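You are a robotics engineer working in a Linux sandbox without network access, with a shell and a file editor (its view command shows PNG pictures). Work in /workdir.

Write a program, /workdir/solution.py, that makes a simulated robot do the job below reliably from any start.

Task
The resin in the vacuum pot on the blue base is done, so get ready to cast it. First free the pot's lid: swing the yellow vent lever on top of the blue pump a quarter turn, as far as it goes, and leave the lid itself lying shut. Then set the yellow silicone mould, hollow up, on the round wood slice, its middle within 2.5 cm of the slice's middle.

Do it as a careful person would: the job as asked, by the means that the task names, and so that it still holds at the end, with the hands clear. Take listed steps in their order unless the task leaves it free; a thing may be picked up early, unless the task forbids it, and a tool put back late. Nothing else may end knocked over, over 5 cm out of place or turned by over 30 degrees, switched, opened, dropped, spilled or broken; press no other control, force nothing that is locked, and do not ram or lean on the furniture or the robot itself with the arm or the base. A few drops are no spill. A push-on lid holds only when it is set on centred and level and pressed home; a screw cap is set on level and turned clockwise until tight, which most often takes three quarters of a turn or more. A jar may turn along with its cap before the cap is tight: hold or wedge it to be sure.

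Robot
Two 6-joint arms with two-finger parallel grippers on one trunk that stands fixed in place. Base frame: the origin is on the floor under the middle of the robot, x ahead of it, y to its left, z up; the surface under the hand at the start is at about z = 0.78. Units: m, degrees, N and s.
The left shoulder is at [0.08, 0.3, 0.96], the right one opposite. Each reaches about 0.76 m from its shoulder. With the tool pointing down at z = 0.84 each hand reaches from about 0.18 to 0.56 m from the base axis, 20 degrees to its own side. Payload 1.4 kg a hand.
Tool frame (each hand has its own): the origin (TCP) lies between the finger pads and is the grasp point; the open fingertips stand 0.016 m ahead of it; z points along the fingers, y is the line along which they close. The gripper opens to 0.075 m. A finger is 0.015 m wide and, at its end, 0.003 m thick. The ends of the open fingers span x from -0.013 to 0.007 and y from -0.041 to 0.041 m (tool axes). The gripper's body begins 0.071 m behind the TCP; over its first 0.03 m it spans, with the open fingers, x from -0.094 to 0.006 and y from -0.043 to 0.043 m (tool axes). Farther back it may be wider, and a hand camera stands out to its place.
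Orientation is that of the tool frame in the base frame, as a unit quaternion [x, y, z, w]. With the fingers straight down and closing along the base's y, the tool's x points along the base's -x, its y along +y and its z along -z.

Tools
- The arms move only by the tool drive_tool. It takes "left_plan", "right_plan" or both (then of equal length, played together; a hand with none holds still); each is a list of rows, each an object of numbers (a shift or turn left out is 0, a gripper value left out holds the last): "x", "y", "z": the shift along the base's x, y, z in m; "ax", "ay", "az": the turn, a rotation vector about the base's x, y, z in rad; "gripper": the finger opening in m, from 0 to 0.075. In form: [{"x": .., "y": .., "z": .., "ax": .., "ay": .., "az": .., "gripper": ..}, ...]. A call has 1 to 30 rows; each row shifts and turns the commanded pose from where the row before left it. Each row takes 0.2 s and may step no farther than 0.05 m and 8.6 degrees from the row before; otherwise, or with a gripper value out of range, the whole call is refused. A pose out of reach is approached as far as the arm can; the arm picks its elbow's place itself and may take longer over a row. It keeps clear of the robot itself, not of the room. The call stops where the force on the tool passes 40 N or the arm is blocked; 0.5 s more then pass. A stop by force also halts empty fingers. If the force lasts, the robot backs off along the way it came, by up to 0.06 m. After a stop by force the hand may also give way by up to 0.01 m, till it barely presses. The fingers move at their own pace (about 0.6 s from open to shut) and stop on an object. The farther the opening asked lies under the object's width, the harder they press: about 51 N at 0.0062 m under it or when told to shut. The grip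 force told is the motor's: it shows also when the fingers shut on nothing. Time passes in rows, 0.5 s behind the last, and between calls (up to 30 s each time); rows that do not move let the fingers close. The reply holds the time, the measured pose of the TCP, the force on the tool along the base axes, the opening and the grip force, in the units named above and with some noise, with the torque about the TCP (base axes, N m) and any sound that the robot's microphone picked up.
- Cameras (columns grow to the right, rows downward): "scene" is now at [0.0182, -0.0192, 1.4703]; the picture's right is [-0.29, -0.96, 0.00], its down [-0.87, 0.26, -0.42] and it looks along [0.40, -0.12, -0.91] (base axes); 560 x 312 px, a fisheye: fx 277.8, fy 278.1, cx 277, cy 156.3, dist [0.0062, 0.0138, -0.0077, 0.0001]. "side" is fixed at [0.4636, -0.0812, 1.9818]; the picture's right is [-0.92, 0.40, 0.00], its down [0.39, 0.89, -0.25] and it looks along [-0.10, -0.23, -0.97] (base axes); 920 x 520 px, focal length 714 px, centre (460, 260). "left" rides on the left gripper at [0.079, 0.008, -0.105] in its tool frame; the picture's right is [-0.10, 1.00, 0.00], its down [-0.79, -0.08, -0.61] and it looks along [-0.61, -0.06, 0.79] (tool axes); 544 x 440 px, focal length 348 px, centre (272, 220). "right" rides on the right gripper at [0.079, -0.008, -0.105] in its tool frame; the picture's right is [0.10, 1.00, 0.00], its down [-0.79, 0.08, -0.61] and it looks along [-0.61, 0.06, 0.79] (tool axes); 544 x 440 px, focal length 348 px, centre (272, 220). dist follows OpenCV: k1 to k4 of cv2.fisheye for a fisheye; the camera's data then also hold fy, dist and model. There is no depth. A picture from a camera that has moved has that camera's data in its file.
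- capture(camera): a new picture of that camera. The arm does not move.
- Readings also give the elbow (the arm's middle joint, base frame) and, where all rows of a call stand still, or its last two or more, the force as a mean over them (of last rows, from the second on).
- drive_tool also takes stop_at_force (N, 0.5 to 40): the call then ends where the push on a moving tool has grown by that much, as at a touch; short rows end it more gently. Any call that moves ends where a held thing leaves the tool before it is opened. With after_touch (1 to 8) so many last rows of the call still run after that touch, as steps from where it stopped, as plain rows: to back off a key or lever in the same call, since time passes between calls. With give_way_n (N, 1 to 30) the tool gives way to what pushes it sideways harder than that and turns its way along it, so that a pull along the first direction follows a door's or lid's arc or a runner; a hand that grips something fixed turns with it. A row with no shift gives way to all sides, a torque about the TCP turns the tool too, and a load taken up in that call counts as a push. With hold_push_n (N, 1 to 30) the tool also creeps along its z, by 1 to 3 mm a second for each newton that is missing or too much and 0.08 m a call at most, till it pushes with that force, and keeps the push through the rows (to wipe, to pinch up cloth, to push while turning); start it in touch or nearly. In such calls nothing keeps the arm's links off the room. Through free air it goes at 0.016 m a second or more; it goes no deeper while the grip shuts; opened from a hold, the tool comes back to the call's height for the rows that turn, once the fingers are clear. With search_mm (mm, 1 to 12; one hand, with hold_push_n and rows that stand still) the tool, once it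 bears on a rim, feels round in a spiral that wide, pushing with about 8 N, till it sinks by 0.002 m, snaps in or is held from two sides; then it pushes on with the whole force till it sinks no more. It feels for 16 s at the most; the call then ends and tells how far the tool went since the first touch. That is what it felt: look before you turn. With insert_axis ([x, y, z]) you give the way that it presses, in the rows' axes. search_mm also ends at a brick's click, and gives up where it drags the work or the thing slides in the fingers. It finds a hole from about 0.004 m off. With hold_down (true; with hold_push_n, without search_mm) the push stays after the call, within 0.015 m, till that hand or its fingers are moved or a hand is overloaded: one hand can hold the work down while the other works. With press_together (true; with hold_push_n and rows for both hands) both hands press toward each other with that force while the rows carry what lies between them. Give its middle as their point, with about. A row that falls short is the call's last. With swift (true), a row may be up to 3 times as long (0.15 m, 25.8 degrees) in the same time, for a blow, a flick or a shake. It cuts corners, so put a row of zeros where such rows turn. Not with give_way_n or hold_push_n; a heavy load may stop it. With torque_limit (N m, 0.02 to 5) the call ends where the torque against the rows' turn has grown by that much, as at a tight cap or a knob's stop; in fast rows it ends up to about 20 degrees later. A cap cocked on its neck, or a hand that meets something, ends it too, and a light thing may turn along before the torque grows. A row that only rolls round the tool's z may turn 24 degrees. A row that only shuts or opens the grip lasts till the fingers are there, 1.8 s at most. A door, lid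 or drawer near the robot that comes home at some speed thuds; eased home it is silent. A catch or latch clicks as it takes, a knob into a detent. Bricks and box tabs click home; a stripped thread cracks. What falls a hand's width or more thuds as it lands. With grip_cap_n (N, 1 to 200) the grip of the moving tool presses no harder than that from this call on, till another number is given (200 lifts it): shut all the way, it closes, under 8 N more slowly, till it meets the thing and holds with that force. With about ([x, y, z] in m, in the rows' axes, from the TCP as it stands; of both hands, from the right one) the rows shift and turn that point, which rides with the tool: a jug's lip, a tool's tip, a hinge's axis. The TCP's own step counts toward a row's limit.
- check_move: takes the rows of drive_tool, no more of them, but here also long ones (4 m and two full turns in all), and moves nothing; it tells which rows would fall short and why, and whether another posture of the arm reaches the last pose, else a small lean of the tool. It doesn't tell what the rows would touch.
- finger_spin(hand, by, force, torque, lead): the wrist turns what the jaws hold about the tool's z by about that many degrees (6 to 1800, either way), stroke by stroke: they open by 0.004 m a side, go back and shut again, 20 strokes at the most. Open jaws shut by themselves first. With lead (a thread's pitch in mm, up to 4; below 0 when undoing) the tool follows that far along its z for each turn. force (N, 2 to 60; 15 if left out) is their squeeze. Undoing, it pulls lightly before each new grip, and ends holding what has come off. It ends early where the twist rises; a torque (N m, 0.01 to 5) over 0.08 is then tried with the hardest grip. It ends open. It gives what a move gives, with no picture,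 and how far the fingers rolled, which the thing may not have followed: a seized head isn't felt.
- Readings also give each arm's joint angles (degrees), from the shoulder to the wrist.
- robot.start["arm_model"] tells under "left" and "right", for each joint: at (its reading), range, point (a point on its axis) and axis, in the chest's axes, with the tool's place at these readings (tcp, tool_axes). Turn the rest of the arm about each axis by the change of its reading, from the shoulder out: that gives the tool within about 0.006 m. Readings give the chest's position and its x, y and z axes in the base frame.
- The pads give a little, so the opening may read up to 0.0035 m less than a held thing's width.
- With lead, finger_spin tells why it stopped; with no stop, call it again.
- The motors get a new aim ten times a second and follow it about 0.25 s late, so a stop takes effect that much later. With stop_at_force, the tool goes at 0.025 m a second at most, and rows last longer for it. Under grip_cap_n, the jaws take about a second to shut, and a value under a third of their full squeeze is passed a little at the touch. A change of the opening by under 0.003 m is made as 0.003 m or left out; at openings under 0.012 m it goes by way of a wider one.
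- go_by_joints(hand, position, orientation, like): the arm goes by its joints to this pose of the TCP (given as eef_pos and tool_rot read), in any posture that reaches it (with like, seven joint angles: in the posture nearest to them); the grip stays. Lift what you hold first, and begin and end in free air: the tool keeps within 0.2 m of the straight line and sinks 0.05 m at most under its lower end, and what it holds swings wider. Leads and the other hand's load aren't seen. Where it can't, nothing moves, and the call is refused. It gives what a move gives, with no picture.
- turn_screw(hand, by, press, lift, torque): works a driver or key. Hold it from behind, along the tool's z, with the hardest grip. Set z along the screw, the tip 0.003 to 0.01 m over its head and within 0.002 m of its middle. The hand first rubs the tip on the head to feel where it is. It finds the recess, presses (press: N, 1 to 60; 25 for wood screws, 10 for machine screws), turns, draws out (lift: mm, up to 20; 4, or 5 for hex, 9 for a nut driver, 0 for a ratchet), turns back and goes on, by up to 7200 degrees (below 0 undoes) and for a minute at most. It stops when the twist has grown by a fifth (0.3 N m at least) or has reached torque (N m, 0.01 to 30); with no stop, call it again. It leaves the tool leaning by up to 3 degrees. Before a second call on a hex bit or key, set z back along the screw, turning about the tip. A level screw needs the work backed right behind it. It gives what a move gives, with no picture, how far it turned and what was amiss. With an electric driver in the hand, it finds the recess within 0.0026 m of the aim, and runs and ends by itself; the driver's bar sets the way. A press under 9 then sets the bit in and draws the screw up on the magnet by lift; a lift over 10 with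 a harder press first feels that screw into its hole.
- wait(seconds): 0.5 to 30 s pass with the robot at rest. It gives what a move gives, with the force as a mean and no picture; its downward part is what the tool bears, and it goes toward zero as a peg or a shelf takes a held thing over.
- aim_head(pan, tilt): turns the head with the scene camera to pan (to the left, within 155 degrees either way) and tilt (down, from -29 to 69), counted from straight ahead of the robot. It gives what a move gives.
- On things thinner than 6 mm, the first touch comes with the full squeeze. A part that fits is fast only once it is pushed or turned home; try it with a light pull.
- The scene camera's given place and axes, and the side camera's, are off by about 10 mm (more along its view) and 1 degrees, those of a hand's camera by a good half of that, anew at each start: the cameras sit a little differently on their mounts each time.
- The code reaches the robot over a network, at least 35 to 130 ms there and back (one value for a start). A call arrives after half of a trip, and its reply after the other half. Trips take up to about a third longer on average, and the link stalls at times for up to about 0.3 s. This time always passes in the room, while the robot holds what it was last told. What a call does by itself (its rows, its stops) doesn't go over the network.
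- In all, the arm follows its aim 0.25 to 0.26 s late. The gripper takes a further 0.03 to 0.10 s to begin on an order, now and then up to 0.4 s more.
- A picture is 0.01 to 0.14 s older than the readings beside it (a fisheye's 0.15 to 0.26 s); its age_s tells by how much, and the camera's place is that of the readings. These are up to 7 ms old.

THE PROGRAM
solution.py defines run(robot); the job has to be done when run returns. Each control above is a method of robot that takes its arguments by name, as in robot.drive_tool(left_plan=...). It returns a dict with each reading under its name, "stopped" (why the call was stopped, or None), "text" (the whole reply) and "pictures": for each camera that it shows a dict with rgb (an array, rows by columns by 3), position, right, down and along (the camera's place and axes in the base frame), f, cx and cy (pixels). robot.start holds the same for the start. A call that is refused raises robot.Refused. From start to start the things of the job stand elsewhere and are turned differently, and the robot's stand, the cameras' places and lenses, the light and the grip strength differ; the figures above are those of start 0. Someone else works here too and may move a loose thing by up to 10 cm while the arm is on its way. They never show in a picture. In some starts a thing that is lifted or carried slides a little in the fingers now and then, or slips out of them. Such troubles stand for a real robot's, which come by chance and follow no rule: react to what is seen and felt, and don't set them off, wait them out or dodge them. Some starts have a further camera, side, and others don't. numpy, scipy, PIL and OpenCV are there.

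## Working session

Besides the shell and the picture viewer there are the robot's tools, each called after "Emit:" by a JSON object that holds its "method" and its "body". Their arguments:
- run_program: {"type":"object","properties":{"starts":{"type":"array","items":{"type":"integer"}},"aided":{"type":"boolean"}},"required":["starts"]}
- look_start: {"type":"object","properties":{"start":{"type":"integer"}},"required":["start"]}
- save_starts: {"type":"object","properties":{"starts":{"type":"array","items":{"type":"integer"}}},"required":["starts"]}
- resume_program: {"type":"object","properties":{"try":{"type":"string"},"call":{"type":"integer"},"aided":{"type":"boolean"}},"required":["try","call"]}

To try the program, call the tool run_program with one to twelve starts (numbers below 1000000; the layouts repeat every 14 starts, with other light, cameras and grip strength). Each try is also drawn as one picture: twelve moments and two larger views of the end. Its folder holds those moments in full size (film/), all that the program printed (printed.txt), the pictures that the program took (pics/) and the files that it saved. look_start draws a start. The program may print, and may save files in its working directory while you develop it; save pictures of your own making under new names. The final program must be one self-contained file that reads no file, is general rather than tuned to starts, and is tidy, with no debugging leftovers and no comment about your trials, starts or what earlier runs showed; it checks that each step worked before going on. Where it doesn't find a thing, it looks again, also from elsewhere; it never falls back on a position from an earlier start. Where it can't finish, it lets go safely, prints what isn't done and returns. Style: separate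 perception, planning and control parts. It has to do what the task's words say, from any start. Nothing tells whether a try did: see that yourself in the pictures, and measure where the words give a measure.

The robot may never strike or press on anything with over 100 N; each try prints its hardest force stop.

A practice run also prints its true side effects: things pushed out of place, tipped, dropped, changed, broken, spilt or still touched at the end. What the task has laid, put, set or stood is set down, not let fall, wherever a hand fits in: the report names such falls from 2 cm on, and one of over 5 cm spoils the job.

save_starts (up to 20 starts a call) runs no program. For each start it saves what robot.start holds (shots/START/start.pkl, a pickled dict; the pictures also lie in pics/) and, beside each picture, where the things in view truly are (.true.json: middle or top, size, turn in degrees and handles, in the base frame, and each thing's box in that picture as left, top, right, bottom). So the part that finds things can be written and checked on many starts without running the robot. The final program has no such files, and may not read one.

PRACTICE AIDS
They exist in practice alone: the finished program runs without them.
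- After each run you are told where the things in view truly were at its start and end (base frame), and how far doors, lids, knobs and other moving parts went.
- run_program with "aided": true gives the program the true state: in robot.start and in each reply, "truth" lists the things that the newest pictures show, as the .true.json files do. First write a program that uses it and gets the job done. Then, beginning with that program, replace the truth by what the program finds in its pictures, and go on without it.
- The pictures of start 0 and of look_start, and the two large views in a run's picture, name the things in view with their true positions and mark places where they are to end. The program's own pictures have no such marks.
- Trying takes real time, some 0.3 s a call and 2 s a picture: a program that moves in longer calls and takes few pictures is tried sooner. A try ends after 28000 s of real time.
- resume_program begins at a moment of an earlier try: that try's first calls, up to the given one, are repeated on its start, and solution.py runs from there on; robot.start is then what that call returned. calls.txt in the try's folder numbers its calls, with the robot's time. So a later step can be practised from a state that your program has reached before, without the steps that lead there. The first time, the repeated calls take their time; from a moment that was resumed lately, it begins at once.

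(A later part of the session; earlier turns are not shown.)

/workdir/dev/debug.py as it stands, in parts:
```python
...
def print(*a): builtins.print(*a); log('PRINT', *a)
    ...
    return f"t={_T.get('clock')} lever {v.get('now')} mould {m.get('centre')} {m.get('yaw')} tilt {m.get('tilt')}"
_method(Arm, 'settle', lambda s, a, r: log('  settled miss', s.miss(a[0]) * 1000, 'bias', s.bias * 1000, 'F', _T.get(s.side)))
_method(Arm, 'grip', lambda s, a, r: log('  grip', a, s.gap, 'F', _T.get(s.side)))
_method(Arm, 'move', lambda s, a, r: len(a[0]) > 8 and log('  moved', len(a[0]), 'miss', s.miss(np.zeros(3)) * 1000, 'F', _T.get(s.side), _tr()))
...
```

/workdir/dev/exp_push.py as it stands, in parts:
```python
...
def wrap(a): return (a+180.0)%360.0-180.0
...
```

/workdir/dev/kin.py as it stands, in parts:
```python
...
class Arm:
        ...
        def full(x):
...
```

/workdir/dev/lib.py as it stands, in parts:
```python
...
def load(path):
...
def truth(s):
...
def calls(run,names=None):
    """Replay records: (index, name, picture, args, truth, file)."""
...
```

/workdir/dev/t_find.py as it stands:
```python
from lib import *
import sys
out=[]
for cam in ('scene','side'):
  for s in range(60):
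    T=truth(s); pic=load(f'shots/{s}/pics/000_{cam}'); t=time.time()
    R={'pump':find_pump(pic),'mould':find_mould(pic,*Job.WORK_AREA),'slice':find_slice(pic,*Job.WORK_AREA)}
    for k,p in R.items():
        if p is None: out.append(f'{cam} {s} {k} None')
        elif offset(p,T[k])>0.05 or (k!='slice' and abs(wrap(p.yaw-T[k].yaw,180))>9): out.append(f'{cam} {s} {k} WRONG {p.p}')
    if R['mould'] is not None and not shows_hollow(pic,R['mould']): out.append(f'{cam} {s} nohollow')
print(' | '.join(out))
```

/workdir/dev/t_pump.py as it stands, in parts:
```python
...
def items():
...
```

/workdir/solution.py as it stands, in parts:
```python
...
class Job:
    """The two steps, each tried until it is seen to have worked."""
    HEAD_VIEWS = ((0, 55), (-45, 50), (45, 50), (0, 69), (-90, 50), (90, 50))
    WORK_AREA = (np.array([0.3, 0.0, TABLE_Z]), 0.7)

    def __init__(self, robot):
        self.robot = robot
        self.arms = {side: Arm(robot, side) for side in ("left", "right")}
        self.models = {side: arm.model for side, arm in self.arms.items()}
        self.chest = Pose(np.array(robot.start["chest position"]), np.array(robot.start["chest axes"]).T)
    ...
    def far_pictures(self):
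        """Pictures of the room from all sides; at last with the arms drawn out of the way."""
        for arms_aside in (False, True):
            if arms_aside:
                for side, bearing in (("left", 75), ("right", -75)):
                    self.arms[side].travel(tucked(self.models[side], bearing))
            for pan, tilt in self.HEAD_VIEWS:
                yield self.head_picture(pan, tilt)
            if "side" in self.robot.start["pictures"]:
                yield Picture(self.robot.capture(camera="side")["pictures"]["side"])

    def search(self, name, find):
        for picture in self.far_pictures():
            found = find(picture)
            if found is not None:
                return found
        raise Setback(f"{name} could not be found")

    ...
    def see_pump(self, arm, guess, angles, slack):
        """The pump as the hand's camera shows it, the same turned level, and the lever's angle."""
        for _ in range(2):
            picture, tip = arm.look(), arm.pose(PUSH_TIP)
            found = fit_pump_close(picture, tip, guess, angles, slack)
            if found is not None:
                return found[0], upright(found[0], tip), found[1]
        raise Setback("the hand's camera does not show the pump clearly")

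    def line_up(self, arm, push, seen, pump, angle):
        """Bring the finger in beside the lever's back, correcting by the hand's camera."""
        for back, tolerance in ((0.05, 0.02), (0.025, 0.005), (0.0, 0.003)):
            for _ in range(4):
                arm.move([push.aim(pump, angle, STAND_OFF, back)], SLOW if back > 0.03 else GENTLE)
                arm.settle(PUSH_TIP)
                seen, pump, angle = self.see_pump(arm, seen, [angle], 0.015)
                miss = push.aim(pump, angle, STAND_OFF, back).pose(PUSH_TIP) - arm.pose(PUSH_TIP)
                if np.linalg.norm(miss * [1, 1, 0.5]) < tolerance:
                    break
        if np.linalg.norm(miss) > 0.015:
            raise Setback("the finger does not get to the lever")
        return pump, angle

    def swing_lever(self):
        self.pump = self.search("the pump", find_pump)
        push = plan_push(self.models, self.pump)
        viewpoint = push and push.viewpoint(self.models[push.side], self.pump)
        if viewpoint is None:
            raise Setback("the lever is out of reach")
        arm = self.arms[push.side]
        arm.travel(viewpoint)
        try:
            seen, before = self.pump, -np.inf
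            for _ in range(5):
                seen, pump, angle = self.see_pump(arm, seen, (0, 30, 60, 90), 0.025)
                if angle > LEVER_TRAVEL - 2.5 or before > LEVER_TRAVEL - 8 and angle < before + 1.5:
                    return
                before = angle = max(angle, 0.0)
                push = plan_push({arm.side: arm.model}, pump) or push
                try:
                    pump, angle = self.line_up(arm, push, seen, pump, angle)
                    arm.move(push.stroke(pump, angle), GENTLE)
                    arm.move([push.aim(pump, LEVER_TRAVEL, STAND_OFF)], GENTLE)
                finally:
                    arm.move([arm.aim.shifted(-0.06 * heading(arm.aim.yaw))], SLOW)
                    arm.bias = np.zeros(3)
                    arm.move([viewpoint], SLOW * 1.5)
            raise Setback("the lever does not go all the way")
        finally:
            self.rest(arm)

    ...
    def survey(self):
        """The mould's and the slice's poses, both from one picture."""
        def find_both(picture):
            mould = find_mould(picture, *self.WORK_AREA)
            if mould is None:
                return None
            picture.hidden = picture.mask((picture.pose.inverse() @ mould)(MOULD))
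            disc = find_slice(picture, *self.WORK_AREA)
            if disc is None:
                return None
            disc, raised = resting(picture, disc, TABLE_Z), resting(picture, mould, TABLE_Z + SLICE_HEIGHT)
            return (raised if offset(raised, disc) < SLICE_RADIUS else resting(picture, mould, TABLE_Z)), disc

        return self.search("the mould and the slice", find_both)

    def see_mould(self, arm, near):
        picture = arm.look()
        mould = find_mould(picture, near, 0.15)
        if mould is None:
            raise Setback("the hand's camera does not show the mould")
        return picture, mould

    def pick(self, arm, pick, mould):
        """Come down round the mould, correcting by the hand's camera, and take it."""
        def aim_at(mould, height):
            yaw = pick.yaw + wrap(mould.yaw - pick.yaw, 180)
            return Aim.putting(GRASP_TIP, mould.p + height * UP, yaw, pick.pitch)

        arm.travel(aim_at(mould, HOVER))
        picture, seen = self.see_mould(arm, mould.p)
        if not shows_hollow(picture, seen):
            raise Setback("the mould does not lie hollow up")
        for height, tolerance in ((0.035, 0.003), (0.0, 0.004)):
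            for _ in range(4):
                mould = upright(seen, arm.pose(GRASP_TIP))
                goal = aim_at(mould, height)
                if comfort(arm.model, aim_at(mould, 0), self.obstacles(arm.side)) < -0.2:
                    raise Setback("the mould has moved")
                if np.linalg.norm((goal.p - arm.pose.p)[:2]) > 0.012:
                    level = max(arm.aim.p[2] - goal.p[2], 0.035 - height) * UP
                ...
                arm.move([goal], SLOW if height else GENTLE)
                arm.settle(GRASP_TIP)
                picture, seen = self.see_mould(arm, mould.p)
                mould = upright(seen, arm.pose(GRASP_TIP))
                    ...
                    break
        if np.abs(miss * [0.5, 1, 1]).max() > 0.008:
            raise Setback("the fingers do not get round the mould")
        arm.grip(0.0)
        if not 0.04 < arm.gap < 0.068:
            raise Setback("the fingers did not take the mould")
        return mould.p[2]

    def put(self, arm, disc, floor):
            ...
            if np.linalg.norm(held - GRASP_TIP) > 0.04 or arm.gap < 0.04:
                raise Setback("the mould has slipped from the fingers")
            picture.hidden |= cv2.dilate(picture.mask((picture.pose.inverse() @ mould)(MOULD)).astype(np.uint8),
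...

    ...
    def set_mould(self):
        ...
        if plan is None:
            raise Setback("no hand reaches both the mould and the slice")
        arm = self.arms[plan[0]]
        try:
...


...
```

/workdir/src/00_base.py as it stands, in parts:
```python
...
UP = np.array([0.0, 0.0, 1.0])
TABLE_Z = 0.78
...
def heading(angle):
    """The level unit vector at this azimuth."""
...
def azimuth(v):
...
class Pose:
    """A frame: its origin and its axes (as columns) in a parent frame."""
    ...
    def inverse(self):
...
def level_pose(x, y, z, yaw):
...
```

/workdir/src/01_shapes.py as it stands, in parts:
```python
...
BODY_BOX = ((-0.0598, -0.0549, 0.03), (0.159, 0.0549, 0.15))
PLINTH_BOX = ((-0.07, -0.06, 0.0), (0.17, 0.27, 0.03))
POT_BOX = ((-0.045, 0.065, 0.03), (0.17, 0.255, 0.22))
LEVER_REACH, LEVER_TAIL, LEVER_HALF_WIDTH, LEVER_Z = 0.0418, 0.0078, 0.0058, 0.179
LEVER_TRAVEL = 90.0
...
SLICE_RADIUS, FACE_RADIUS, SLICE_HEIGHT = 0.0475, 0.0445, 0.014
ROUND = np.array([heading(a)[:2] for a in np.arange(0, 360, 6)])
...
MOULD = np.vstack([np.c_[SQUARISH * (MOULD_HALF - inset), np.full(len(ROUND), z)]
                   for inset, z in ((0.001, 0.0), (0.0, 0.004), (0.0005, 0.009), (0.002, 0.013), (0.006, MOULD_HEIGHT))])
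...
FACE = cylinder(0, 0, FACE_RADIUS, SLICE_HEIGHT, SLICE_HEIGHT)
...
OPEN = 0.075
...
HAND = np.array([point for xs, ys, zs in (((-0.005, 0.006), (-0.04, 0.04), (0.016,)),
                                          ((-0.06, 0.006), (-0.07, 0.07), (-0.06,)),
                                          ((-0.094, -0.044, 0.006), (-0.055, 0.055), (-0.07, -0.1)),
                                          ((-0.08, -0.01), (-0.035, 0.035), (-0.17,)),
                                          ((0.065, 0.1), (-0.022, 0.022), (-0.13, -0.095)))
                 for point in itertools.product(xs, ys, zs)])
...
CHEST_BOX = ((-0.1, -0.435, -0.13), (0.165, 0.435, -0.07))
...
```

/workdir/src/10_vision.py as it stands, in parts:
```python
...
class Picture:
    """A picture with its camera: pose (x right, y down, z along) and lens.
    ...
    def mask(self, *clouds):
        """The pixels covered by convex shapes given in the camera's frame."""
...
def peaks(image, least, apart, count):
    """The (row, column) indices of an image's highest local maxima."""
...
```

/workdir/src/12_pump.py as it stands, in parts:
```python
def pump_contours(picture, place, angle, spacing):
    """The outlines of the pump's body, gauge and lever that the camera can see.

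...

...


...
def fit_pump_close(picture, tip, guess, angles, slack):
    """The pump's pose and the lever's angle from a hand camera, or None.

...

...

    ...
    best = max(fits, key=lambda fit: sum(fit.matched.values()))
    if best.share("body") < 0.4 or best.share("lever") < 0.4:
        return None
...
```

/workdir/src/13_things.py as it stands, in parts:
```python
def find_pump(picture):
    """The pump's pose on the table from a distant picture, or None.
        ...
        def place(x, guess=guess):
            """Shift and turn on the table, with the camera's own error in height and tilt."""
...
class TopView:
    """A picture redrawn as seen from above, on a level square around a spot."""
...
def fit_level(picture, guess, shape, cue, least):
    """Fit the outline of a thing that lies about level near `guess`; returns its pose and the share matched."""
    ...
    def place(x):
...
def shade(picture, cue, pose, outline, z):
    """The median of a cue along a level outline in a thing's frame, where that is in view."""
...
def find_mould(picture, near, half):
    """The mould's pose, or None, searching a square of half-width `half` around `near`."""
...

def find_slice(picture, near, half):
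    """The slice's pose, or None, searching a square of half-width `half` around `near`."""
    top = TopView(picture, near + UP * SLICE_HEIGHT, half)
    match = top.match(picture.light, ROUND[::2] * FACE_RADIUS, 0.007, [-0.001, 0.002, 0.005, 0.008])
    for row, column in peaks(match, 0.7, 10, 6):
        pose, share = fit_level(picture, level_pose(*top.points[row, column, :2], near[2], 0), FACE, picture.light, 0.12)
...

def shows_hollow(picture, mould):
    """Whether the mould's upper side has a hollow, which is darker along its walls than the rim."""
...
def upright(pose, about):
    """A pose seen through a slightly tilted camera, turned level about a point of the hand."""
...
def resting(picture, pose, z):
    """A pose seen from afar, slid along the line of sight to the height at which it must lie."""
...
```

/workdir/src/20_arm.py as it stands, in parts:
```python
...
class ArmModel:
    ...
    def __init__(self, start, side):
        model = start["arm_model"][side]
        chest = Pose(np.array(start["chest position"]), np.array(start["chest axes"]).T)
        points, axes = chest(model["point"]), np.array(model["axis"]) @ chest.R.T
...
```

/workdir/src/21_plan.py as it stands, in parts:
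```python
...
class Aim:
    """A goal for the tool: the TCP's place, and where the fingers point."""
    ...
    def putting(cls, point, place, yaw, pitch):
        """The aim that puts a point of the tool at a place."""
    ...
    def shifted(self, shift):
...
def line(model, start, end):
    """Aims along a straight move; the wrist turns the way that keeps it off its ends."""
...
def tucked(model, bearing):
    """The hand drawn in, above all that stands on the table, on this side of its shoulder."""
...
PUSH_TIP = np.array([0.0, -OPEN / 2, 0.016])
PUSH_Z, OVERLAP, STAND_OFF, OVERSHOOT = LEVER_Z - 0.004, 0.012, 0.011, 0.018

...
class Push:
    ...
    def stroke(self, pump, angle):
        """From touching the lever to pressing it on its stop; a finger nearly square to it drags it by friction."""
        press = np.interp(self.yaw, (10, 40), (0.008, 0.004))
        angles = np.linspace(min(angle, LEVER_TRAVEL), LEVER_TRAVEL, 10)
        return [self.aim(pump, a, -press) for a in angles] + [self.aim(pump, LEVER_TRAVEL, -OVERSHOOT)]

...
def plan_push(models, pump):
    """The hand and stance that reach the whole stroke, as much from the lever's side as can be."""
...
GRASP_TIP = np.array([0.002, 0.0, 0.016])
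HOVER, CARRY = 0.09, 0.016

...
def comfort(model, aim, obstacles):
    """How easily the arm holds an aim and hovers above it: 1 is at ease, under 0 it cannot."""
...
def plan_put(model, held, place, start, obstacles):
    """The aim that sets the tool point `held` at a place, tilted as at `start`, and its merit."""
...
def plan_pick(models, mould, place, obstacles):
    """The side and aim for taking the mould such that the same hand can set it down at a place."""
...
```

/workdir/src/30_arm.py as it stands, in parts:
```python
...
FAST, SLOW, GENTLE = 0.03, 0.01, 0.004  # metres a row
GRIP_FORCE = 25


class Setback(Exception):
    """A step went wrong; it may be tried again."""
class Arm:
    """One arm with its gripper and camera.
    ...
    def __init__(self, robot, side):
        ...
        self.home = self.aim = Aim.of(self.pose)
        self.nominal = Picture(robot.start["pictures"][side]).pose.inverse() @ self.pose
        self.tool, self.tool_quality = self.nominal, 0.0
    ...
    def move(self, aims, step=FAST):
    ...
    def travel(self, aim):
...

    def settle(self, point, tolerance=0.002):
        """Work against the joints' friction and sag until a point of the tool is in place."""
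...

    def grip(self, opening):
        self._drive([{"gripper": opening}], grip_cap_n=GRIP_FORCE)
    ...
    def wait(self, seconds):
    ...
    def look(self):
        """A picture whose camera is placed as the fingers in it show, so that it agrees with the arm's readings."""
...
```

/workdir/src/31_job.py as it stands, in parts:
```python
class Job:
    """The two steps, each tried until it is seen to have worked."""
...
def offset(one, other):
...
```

```bash
cd /workdir/dev; cat > t_feat.py <<'E'
from lib import *
rows={True:[],False:[]}
def cands(picture,near,half,tp,tag):
    top = TopView(picture, near + UP * SLICE_HEIGHT, half)
    match = top.match(picture.light, ROUND[::2] * FACE_RADIUS, 0.007, [-0.001, 0.002, 0.005, 0.008])
    for row, column in peaks(match, 0.6, 10, 8):
        pose, share = fit_level(picture, level_pose(*top.points[row, column, :2], near[2], 0), FACE, picture.light, 0.12)
        S=lambda c,r,z=SLICE_HEIGHT: shade(picture,c,pose,ROUND*r,z)
        f=[match[row,column],share,S(picture.light,.037)-S(picture.light,.07),S(picture.blue,.037)-S(picture.blue,.07),S(picture.yellow,.037)-S(picture.yellow,.07),S(picture.light,.033)-S(picture.light,.006),S(picture.blue,.037),pose.p[2]-near[2]]
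        ok=offset(pose,tp)<0.04
        if ok or share>0.75: rows[ok].append((tag,np.array(f),pose.p))
for cam in ('scene','side'):
  for s in range(60): cands(load(f'shots/{s}/pics/000_{cam}'),*Job.WORK_AREA,truth(s)['slice'],f'{cam}{s}')
for run in glob.glob('runs/011*'):
    for n,name,pic,args,T,f in calls(os.path.basename(run),['find_slice']):
        cands(pic,*args,truth(int(run.split('start')[1])%14)['slice'],f[-25:])
A=np.array([r[1] for r in rows[True]]); print('match share dlight dblue dyellow heart blue dz',len(A)); print(np.nanmin(A,0),'\n',np.nanpercentile(A,5,0),'\n',np.nanmedian(A,0),'\n',np.nanmax(A,0))
for t,f,p in rows[True]:
    if 'pics' in t: print('T',t,f)
print(len(rows[False]))
for t,f,p in rows[False]:
    if f[2]>-0.15 and abs(f[4])<0.3 and abs(f[3])<0.3: print(t,f,p[:2])
E
python t_feat.py 2>&1 | head -70
```

```text
match share dlight dblue dyellow heart blue dz 466
[ 0.693  0.818 -0.38  -0.019 -0.041  0.23  -0.61  -0.019] 
 [ 0.933  1.     0.226  0.046 -0.011  0.253 -0.553 -0.009] 
 [ 1.     1.     0.253  0.077  0.006  0.279 -0.466 -0.002] 
 [ 1.     1.     0.34   0.123  0.052  0.347 -0.067  0.013]
T 011_start3/pics/093_scene [ 1.     1.     0.31   0.081 -0.005  0.282 -0.419 -0.007]
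T 011_start3/pics/116_scene [ 1.     1.     0.299  0.081 -0.002  0.271 -0.417 -0.007]
T 011_start3/pics/135_scene [ 1.     1.     0.3    0.08  -0.001  0.278 -0.416 -0.007]
T 011_start3/pics/153_scene [ 0.999  1.     0.302  0.082 -0.004  0.266 -0.418 -0.007]
T 011_start1/pics/040_scene [ 0.943  1.     0.229  0.056  0.022  0.306 -0.482  0.007]
T 011_start1/pics/075_scene [ 0.939  1.     0.229  0.049  0.024  0.301 -0.482  0.007]
T /011_start1/pics/102_left [ 0.769  1.     0.08   0.064  0.011    nan -0.387  0.002]
T /011_start1/pics/107_left [ 0.868  1.    -0.38  -0.019  0.052    nan -0.46  -0.001]
T 011_start1/pics/116_scene [ 0.794  0.968 -0.164  0.041  0.02     nan -0.493  0.001]
T 011_start0/pics/072_scene [ 0.921  1.     0.274  0.08  -0.006  0.284 -0.418 -0.007]
T 011_start0/pics/096_right [ 0.805  1.    -0.098  0.004  0.017    nan -0.477  0.   ]
T 011_start0/pics/107_scene [ 0.693  0.882 -0.016  0.07   0.011    nan -0.43  -0.007]
T 011_start0/pics/110_scene [ 0.694  1.    -0.018  0.072  0.007    nan -0.426 -0.008]
T 011_start0/pics/113_scene [ 0.698  0.818 -0.017  0.064  0.011    nan -0.435 -0.007]
82
scene0 [ 0.795  0.923  0.415  0.148 -0.01   0.003  0.08  -0.001] [ 0.868 -0.564]
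scene2 [ 0.756  0.808  0.405  0.119 -0.01  -0.019  0.017 -0.001] [ 0.84  -0.607]
scene3 [ 0.782  0.821  0.475  0.119 -0.017  0.004  0.071 -0.   ] [0.922 0.194]
scene4 [ 0.718  1.     1.226 -0.025  0.017    nan  0.05   0.001] [0.753 0.536]
scene6 [ 0.647  0.793  0.37   0.059 -0.038  0.052  0.03   0.001] [ 0.7   -0.652]
scene7 [ 0.684  0.867  0.337  0.147 -0.108 -0.15   0.324 -0.   ] [ 0.702 -0.631]
scene8 [ 0.692  0.962  0.512  0.078  0.005 -0.003 -0.161  0.002] [1.002 0.21 ]
scene9 [ 0.847  0.889  0.472  0.092 -0.009 -0.009  0.017 -0.001] [ 0.85  -0.552]
scene10 [ 0.764  0.885  0.468  0.118 -0.005 -0.011  0.016  0.   ] [0.995 0.26 ]
scene11 [ 0.798  0.923  0.469  0.09  -0.003  0.001  0.005  0.   ] [ 0.828 -0.627]
scene12 [ 0.665  0.818  0.942 -0.118  0.061  0.052 -0.109 -0.003] [ 0.768 -0.631]
scene13 [ 0.792  0.885  0.416  0.149 -0.014  0.022  0.096 -0.002] [ 0.913 -0.497]
scene14 [ 0.779  0.923  0.394  0.095 -0.008 -0.034 -0.013 -0.001] [ 0.901 -0.587]
scene17 [ 0.691  0.926  0.499  0.095 -0.01   0.005  0.033  0.002] [1.002 0.23 ]
scene17 [ 0.686  0.793  0.362  0.095 -0.076  0.066  0.041  0.   ] [ 0.674 -0.637]
scene18 [ 0.681  0.909  1.268 -0.004  0.001 -0.029 -0.017  0.   ] [0.775 0.531]
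scene19 [ 0.819  0.852  0.517  0.088  0.001 -0.021 -0.035 -0.   ] [0.971 0.232]
scene20 [ 0.81   0.926  0.453  0.075 -0.007 -0.02   0.101  0.001] [0.952 0.221]
scene21 [ 0.844  0.923  0.409  0.115 -0.012  0.011  0.017 -0.001] [ 0.874 -0.555]
scene22 [ 0.813  0.893  0.414  0.12  -0.01  -0.05   0.052 -0.001] [0.921 0.207]
scene22 [ 0.729  0.773  0.713  0.036 -0.025 -0.014 -0.031 -0.002] [0.243 0.531]
scene23 [ 0.818  0.893  0.419  0.091 -0.017  0.007 -0.036 -0.001] [ 0.837 -0.52 ]
scene24 [ 0.873  0.963  0.472  0.094 -0.016 -0.018  0.119 -0.001] [0.941 0.257]
scene25 [ 0.804  0.846  0.383  0.101  0.009 -0.035 -0.113 -0.   ] [ 0.843 -0.625]
scene26 [ 0.863  0.926  0.48   0.101 -0.012 -0.004 -0.044 -0.001] [0.944 0.243]
scene26 [ 0.794  0.875  1.152  0.073 -0.029    nan -0.07   0.001] [ 0.576 -0.579]
scene26 [ 0.794  0.875  1.151  0.072 -0.03     nan -0.07   0.001] [ 0.576 -0.579]
scene26 [ 0.794  0.875  1.148  0.079 -0.037    nan -0.067  0.001] [ 0.574 -0.578]
scene26 [ 0.772  0.889  0.752  0.221 -0.111  0.017  0.018  0.   ] [ 0.613 -0.619]
scene27 [ 0.767  0.885  0.457  0.104 -0.01  -0.018 -0.015 -0.002] [ 0.91  -0.515]
scene28 [ 0.829  0.885  0.442  0.089  0.006 -0.034 -0.06  -0.001] [ 0.875 -0.542]
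scene30 [ 0.792  0.885  0.418  0.086 -0.008 -0.001  0.024 -0.001] [ 0.835 -0.607]
scene31 [ 0.754  0.765  0.859 -0.101  0.062  0.168 -0.104 -0.001] [ 0.807 -0.409]
scene31 [ 0.725  0.889  0.407  0.114 -0.01  -0.027 -0.028 -0.   ] [1.001 0.244]
scene31 [ 0.661  0.759  0.321  0.079 -0.026  0.044 -0.004  0.004] [ 0.69  -0.636]
scene32 [ 0.798  0.815  0.454  0.094 -0.017 -0.004 -0.022 -0.001] [0.941 0.22 ]
scene33 [ 0.702  0.769  0.509 -0.252  0.142  0.14  -0.396 -0.   ] [ 0.968 -0.454]
scene34 [ 0.778  0.793  0.359  0.116 -0.059 -0.065  0.408 -0.003] [0.891 0.192]
scene35 [ 0.79   0.962  0.413  0.162 -0.01  -0.04   0.039 -0.001] [ 0.893 -0.601]
scene36 [ 0.827  0.929  0.451  0.11  -0.006 -0.012  0.027 -0.001] [0.935 0.192]
scene36 [ 0.827  0.846  1.511  0.006  0.002    nan -0.019  0.001] [ 0.448 -0.373]
scene38 [ 0.81   0.962  0.496  0.089 -0.01   0.022  0.082 -0.001] [0.978 0.268]
scene39 [ 0.828  0.885  0.432  0.106 -0.015 -0.027 -0.047 -0.   ] [ 0.865 -0.587]
scene40 [ 0.756  0.926  0.429  0.113 -0.019 -0.02   0.029 -0.002] [0.993 0.293]
scene41 [ 0.82   0.885  0.432  0.135 -0.003  0.044  0.007 -0.002] [ 0.892 -0.526]
scene41 [ 0.753  0.867  0.757 -0.089  0.044 -0.015 -0.15   0.001] [0.471 0.361]
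scene42 [ 0.768  0.885  0.409  0.073 -0.008  0.017  0.019 -0.001] [ 0.881 -0.539]
scene43 [ 0.737  0.846  1.533 -0.011 -0.007  0.032 -0.112 -0.002] [ 0.808 -0.576]
scene45 [ 0.875  0.926  0.457  0.089 -0.008 -0.022 -0.075 -0.001] [0.969 0.226]
scene46 [ 0.806  0.889  0.456  0.07  -0.015  0.027  0.067 -0.004] [0.959 0.207]
```

```bash
cd /workdir; python - <<'E'
s=open('src/13_things.py').read()
a=s.index("    for row, column in peaks(match, 0.7, 10, 6):"); b=s.index("def shows_hollow")
s=s[:a]+'''    neutral = np.percentile(picture.blue, 90)
    for row, column in peaks(match, 0.6, 10, 8):
        pose, share = fit_level(picture, level_pose(*top.points[row, column, :2], near[2], 0), FACE, picture.light, 0.12)

        def ring(cue, radius, pose=pose):
            return shade(picture, cue, pose, ROUND * radius, SLICE_HEIGHT)

        wooden = ring(picture.blue, 0.038) < neutral - 0.25 and abs(
            ring(picture.yellow, 0.038) - ring(picture.yellow, 0.07)) < 0.2
        pale_heart = ring(picture.light, 0.033) - ring(picture.light, 0.006) < 0.12
        if share > 0.8 and wooden and not pale_heart:
            return pose
    return None


'''+s[b:]
s=s.replace('''def find_slice(picture, near, half):
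    """The slice's pose, or None, searching a square of half-width `half` around `near`."""
''','''def find_slice(picture, near, half, mould):
    """The slice's pose, or None, searching a square of half-width `half` around `near`.

    It is a light wooden disc with a dark heart and dark bark; the mould may cover part of it.
    """
    covered = picture.mask((picture.pose.inverse() @ mould)(MOULD * [1.03, 1.03, 1]))
    picture.hidden = picture.hidden | covered
''')
open('src/13_things.py','w').write(s)

s=open('src/12_pump.py').read()
s=s.replace('''    if best.share("body") < 0.4 or best.share("lever") < 0.4:''','''    if best.share("lever") < 0.45 or best.matched.get("body", 0) + best.matched.get("gauge", 0) < 15:''')
open('src/12_pump.py','w').write(s)

s=open('src/21_plan.py').read()
s=s.replace("PUSH_Z, OVERLAP, STAND_OFF, OVERSHOOT = LEVER_Z - 0.004, 0.012, 0.011, 0.018","PUSH_Z, OVERLAP, STAND_OFF, OVERSHOOT = LEVER_Z - 0.002, 0.012, 0.011, 0.01")
s=s.replace('''        angles = np.linspace(min(angle, LEVER_TRAVEL), LEVER_TRAVEL, 10)
''','''        angles = np.arange(LEVER_TRAVEL, angle, -6)[::-1]
''').replace("return [self.aim(pump, a, -press) for a in angles] + [","return [self.aim(pump, a, -press) for a in (angle, *angles)] + [")
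open('src/21_plan.py','w').write(s)

s=open('src/30_arm.py').read()
a=s.index("    def settle("); b=s.index("    def grip(")
s=s[:a]+'''    def settle(self, point, tolerance=0.002, effort=0.03):
        """Work against friction and sag until a point of the tool is in place.

        The bias changes by `effort` at most, which limits the force where something is in the way.
        """
        low, high = np.maximum(self.bias - effort, -MOST_BIAS), np.minimum(self.bias + effort, MOST_BIAS)
        before = np.full(3, np.inf)
        for _ in range(8):
            miss = self.miss(point)
            stuck = np.abs(miss - before) < 0.0007
            nudge = np.sign(miss) * np.clip(np.abs(miss), 0.005 * stuck, 0.012) * (np.abs(miss) > tolerance * 0.7)
            bias = np.clip(self.bias + nudge, low, high)
            if np.abs(miss).max() < tolerance or np.allclose(bias, self.bias):
                return
            self.bias, before = bias, miss
            self.move([self.aim], SLOW)

'''+s[b:]
s=s.replace("GRIP_FORCE = 25\n","GRIP_FORCE = 25\nMOST_BIAS = 0.03\n")
open('src/30_arm.py','w').write(s)
E
cat > src/31_job.py <<'E'


class Job:
    """The two steps, each tried until it is seen to have worked."""
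    HEAD_VIEWS = ((0, 55), (-45, 50), (45, 50), (0, 69), (-90, 50), (90, 50))
    WORK_AREA = (np.array([0.3, 0.0, TABLE_Z]), 0.7)
    CENTRED = 0.016

    def __init__(self, robot):
        self.robot = robot
        self.arms = {side: Arm(robot, side) for side in ("left", "right")}
        self.models = {side: arm.model for side, arm in self.arms.items()}
        self.chest = Pose(np.array(robot.start["chest position"]), np.array(robot.start["chest axes"]).T)
        self.pump = None
        self.last_seen = None

    # Looking from afar

    def head_picture(self, pan, tilt):
        self.robot.aim_head(pan=float(pan), tilt=float(tilt))
        self.robot.wait(seconds=0.5)
        return Picture(self.robot.capture(camera="scene")["pictures"]["scene"])

    def far_pictures(self):
        """Pictures of the room from all sides; at last with the arms drawn out of the way."""
        for arms_aside in (False, True):
            if arms_aside:
                for side, bearing in (("left", 75), ("right", -75)):
                    self.arms[side].travel(tucked(self.models[side], bearing))
            for pan, tilt in self.HEAD_VIEWS:
                yield self.head_picture(pan, tilt)
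            if "side" in self.robot.start["pictures"]:
                yield Picture(self.robot.capture(camera="side")["pictures"]["side"])

    def search(self, name, find):
        for picture in self.far_pictures():
            found = find(picture)
            if found is not None:
                return found
        raise Setback(f"{name} could not be found")

    def rest(self, arm):
        arm.travel(tucked(arm.model, azimuth(arm.home.p - arm.model.base)))

    # Step one: the lever

    def see_pump(self, arm, guess, angles, slack):
        """The pump as the hand's camera shows it, the same turned level, and the lever's angle."""
        for _ in range(2):
            picture, tip = arm.look(), arm.pose(PUSH_TIP)
            found = fit_pump_close(picture, tip, guess, angles, slack)
            if found is not None:
                return found[0], upright(found[0], tip), found[1]
        raise Setback("the hand's camera does not show the pump clearly")

    def line_up(self, arm, push, seen, pump, angle):
        """Bring the finger in beside the lever's back, a little low, correcting by the hand's camera."""
        def aim(back):
            return push.aim(pump, angle, STAND_OFF, back).shifted(-0.005 * UP * (back == 0))

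        for back, tolerance in ((0.05, 0.02), (0.025, 0.006), (0.0, 0.003)):
            for _ in range(3):
                arm.move([aim(back)], SLOW if back > 0.03 else GENTLE)
                arm.settle(PUSH_TIP, max(0.002, tolerance / 2))
                seen, pump, angle = self.see_pump(arm, seen, [angle], 0.015)
                miss = np.linalg.norm((aim(back).pose(PUSH_TIP) - arm.pose(PUSH_TIP)) * [1, 1, 0.5])
                if miss < tolerance:
                    break
        if miss > 0.015:
            raise Setback("the finger does not get to the lever")
        return pump, angle

    def push_lever(self, arm, push, pump, angle):
        """Rise to the lever, which takes up the shoulder's friction, and push it round step by step."""
        arm.move([push.aim(pump, angle, STAND_OFF)], GENTLE)
        arm.settle(PUSH_TIP)
        for aim in push.stroke(pump, angle):
            arm.move([aim], GENTLE)
            arm.settle(PUSH_TIP, 0.004, 0.015)
        arm.bias *= UP
        arm.move([push.aim(pump, LEVER_TRAVEL, STAND_OFF)], GENTLE)

    def swing_lever(self):
        self.pump = self.search("the pump", find_pump)
        push = plan_push(self.models, self.pump)
        viewpoint = push and push.viewpoint(self.models[push.side], self.pump)
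        if viewpoint is None:
            raise Setback("the lever is out of reach")
        arm = self.arms[push.side]
        try:
            arm.travel(viewpoint)
            seen, before = self.pump, -np.inf
            for _ in range(4):
                seen, pump, angle = self.see_pump(arm, seen, (0, 30, 60, 90), 0.025)
                at_stop = before > LEVER_TRAVEL - 8 and abs(angle - before) < 1.5
                if angle > LEVER_TRAVEL - 2.5 or at_stop:
                    return
                before = angle
                push = plan_push({arm.side: arm.model}, pump) or push
                try:
                    self.push_lever(arm, push, *self.line_up(arm, push, seen, pump, angle))
                finally:
                    arm.move([arm.aim.shifted(-0.06 * heading(arm.aim.yaw))], SLOW)
                    arm.bias = np.zeros(3)
                    arm.move([viewpoint], SLOW * 1.5)
            raise Setback("the lever does not go all the way")
        finally:
            self.rest(arm)

    # Step two: the mould

    def obstacles(self, side):
        other = next(arm for arm in self.arms.values() if arm.side != side)
        return [(self.chest, CHEST_BOX), (self.pump, BODY_BOX), (self.pump, POT_BOX), (self.pump, PLINTH_BOX),
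                (other.pose, (HAND.min(axis=0) - [0.03, 0.03, 0.15], HAND.max(axis=0) + 0.03))]

    def survey(self):
        """The mould's and the slice's poses, both from one distant picture."""
        def find_both(picture):
            mould = find_mould(picture, *self.WORK_AREA)
            disc = mould and find_slice(picture, *self.WORK_AREA, mould)
            if disc is None:
                return None
            disc, raised = resting(picture, disc, TABLE_Z), resting(picture, mould, TABLE_Z + SLICE_HEIGHT)
            return (raised if offset(raised, disc) < SLICE_RADIUS else resting(picture, mould, TABLE_Z)), disc

        return self.search("the mould and the slice", find_both)

    def see_mould(self, arm, near):
        for _ in range(2):
            picture = arm.look()
            mould = find_mould(picture, near, 0.16)
            if mould is not None:
                return picture, mould
        raise Setback("the hand's camera does not show the mould")

    def pick(self, arm, pick, mould):
        """Come down round the mould, correcting by the hand's camera, and take it."""
        def aim(height):
            yaw = pick.yaw + wrap(mould.yaw - pick.yaw, 180)
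            return Aim.putting(GRASP_TIP, mould.p + height * UP, yaw, pick.pitch)

        arm.travel(aim(HOVER))
        height = HOVER
        for _ in range(10):
            picture, seen = self.see_mould(arm, mould.p)
            tip = arm.pose(GRASP_TIP)
            mould = upright(seen, tip)
            along, across, above = np.abs(mould.inverse()(tip))
            askew = abs(wrap(mould.yaw - arm.aim.yaw, 180))
            if height == 0 and along < 0.01 and across < 0.006 and above < 0.004 and askew < 10:
                arm.grip(0.0)
                if not 0.04 < arm.gap < 0.068:
                    raise Setback("the fingers did not take the mould")
                return
            if height == HOVER and not shows_hollow(picture, seen):
                raise Setback("the mould does not lie hollow up")
            if comfort(arm.model, aim(0), self.obstacles(arm.side)) < -0.2:
                raise Setback("the mould lies where this hand cannot take it")
            lined_up = height < HOVER and along < 0.01 and across < (0.004 if height else 0.006) and askew < 10
            if height == 0 and not lined_up:
                arm.move([arm.aim.shifted(ABOVE * UP)], SLOW)
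            height = 0.0 if lined_up else ABOVE
            arm.move([aim(height)], GENTLE if lined_up else SLOW)
            arm.settle(GRASP_TIP, 0.002, 0.008 if lined_up else 0.03)
        raise Setback("the fingers do not get round the mould")

    def carry(self, arm, top):
        """Carry the mould low to over the slice, which the hand's camera finds there.

        Returns the tool point under the mould's middle and the middle of the slice's face.
        """
        held = GRASP_TIP
        for _ in range(6):
            goal, merit = plan_put(arm.model, held, top + CARRY * UP, arm.aim, self.obstacles(arm.side))
            if merit < -0.3:
                raise Setback("the slice lies where this hand cannot reach it")
            arm.move(line(arm.model, arm.aim, goal), SLOW)
            arm.settle(held, 0.003)
            picture, mould = self.see_mould(arm, arm.pose(held))
            held = arm.pose.inverse()(mould.p)
            if np.linalg.norm(held - GRASP_TIP) > 0.04 or arm.gap < 0.04:
                raise Setback("the mould has slipped from the fingers")
            seen = find_slice(picture, top - SLICE_HEIGHT * UP, 0.16, mould)
            if seen is None:
                top = self.look_for_slice(arm, mould, top)
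                continue
            top = upright(seen, mould.p).p + SLICE_HEIGHT * UP
            if np.linalg.norm((top - mould.p)[:2]) < 0.006:
                return held, top
        raise Setback("the mould could not be lined up with the slice")

    def look_for_slice(self, arm, mould, top):
        """Look for the slice with the head while the hand holds the mould."""
        for pan, tilt in self.HEAD_VIEWS[:4]:
            picture = self.head_picture(pan, tilt)
            disc = find_slice(picture, *self.WORK_AREA, mould)
            if disc is not None:
                return np.r_[resting(picture, disc, TABLE_Z).p[:2], top[2]]
        raise Setback("the slice is not where it was")

    def put(self, arm, disc, lift):
        """Lift the mould by `lift`, set it on the slice, or else back where it was taken."""
        taken = arm.aim
        try:
            arm.move([taken.shifted((lift + CARRY) * UP)], GENTLE)
            arm.settle(GRASP_TIP, 0.004)
            held, top = self.carry(arm, np.r_[disc.p[:2], taken.pose(GRASP_TIP)[2] + lift])
        except Setback:
            if arm.gap > 0.04:
                arm.move(line(arm.model, arm.aim, taken.shifted((lift + CARRY) * UP)) + [taken], SLOW)
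            raise
        arm.move([Aim.putting(held, top, arm.aim.yaw, arm.aim.pitch)], GENTLE)
        arm.settle(held, 0.003, 0.006)
        return top

    def let_go(self, arm):
        if arm.gap < OPEN - 0.003:
            arm.grip(OPEN)
        arm.move([arm.aim.shifted(0.06 * UP)], SLOW)

    def inspect(self, arm, top):
        """The mould and the slice as the hand's camera shows them from above."""
        picture, mould = self.see_mould(arm, top)
        if not shows_hollow(picture, mould):
            raise Setback("the mould does not lie hollow up")
        disc = find_slice(picture, top - SLICE_HEIGHT * UP, 0.16, mould)
        return disc and (upright(mould, mould.p), upright(disc, mould.p))

    def set_mould(self):
        (mould, disc), self.last_seen = self.last_seen or self.survey(), None
        if offset(mould, disc) < self.CENTRED:
            return
        obstacles = {side: self.obstacles(side) for side in self.arms}
        plan = plan_pick(self.models, mould, disc.p + SLICE_HEIGHT * UP, obstacles)
        if plan is None:
            raise Setback("no hand reaches both the mould and the slice")
        arm = self.arms[plan[0]]
        try:
            try:
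                self.pick(arm, plan[1], mould)
                top = self.put(arm, disc, 0.0 if offset(mould, disc) < SLICE_RADIUS else SLICE_HEIGHT)
            finally:
                self.let_go(arm)
            self.last_seen = self.inspect(arm, top)
        finally:
            self.rest(arm)
        if self.last_seen is None or offset(*self.last_seen) > self.CENTRED:
            raise Setback("the mould is not seen to lie centred on the slice")


def offset(one, other):
    return np.linalg.norm((one.p - other.p)[:2])


def attempt(step, tries):
    """Whether a step worked within so many tries."""
    for _ in range(tries):
        try:
            step()
            return True
        except Setback as setback:
            print(f"Setback: {setback}.")
    return False


def run(robot):
    job = Job(robot)
    if not attempt(job.swing_lever, 3):
        print("Not done: the vent lever is not at its stop, and the mould is not on the slice.")
    elif not attempt(job.set_mould, 7):
        print("Not done: the pot is vented, but the mould is not seen to lie centred on the slice.")
    else:
        print("Done: the pot is vented and the mould lies on the slice.")
E
sed -i 's/HOVER, CARRY = 0.09, 0.016/HOVER, ABOVE, CARRY = 0.09, 0.033, 0.015/' src/21_plan.py
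python - <<'E'
s=open('/workdir/dev/debug.py').read()
s=s.replace("'F', _T.get(s.side)))\n_method(Arm, 'grip'","'F', _T.get(s.side), 'lever', _T.get('vent valve', {}).get('now')))\n_method(Arm, 'grip'")
open('/workdir/dev/debug.py','w').write(s)
s=open('/workdir/dev/t_find.py').read()
s=s.replace("'slice':find_slice(pic,*Job.WORK_AREA)","'slice':find_slice(pic,*Job.WORK_AREA,T['mould'])").replace("'pump':find_pump(pic),","")
open('/workdir/dev/t_find.py','w').write(s)
E
./build.sh dev; cd dev; python t_find.py
```

```text
1190 solution.py
scene 0 nohollow | scene 1 nohollow | scene 2 nohollow | scene 3 nohollow | scene 4 nohollow | scene 5 nohollow | scene 7 nohollow | scene 9 nohollow | scene 11 mould None | scene 13 nohollow | scene 14 nohollow | scene 15 nohollow | scene 16 nohollow | scene 17 nohollow | scene 18 nohollow | scene 19 nohollow | scene 20 mould WRONG [0.259 0.124 0.78 ] | scene 20 nohollow | scene 21 nohollow | scene 22 nohollow | scene 23 nohollow | scene 24 nohollow | scene 25 nohollow | scene 26 nohollow | scene 27 nohollow | scene 28 nohollow | scene 29 nohollow | scene 30 nohollow | scene 31 nohollow | scene 32 nohollow | scene 34 nohollow | scene 35 nohollow | scene 36 nohollow | scene 37 nohollow | scene 38 nohollow | scene 39 nohollow | scene 40 nohollow | scene 41 nohollow | scene 42 nohollow | scene 44 nohollow | scene 45 nohollow | scene 46 nohollow | scene 47 nohollow | scene 48 nohollow | scene 49 nohollow | scene 50 nohollow | scene 51 nohollow | scene 52 nohollow | scene 54 nohollow | scene 55 nohollow | scene 56 nohollow | scene 57 nohollow | scene 58 nohollow | scene 59 nohollow | side 0 nohollow | side 1 nohollow | side 2 nohollow | side 3 nohollow | side 4 nohollow | side 5 nohollow | side 6 nohollow | side 7 nohollow | side 8 nohollow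 | side 9 nohollow | side 10 nohollow | side 11 nohollow | side 12 nohollow | side 13 nohollow | side 14 nohollow | side 15 nohollow | side 16 nohollow | side 17 nohollow | side 18 nohollow | side 19 nohollow | side 20 nohollow | side 21 nohollow | side 22 nohollow | side 23 nohollow | side 24 nohollow | side 25 nohollow | side 26 nohollow | side 27 nohollow | side 28 nohollow | side 29 nohollow | side 30 nohollow | side 31 nohollow | side 32 nohollow | side 33 nohollow | side 34 nohollow | side 35 nohollow | side 36 nohollow | side 37 nohollow | side 38 nohollow | side 39 nohollow | side 40 nohollow | side 41 nohollow | side 42 nohollow | side 43 nohollow | side 44 nohollow | side 45 nohollow | side 46 nohollow | side 47 nohollow | side 48 nohollow | side 49 nohollow | side 50 nohollow | side 51 nohollow | side 53 nohollow | side 54 nohollow | side 55 nohollow | side 56 nohollow | side 57 nohollow | side 58 nohollow | side 59 nohollow
```

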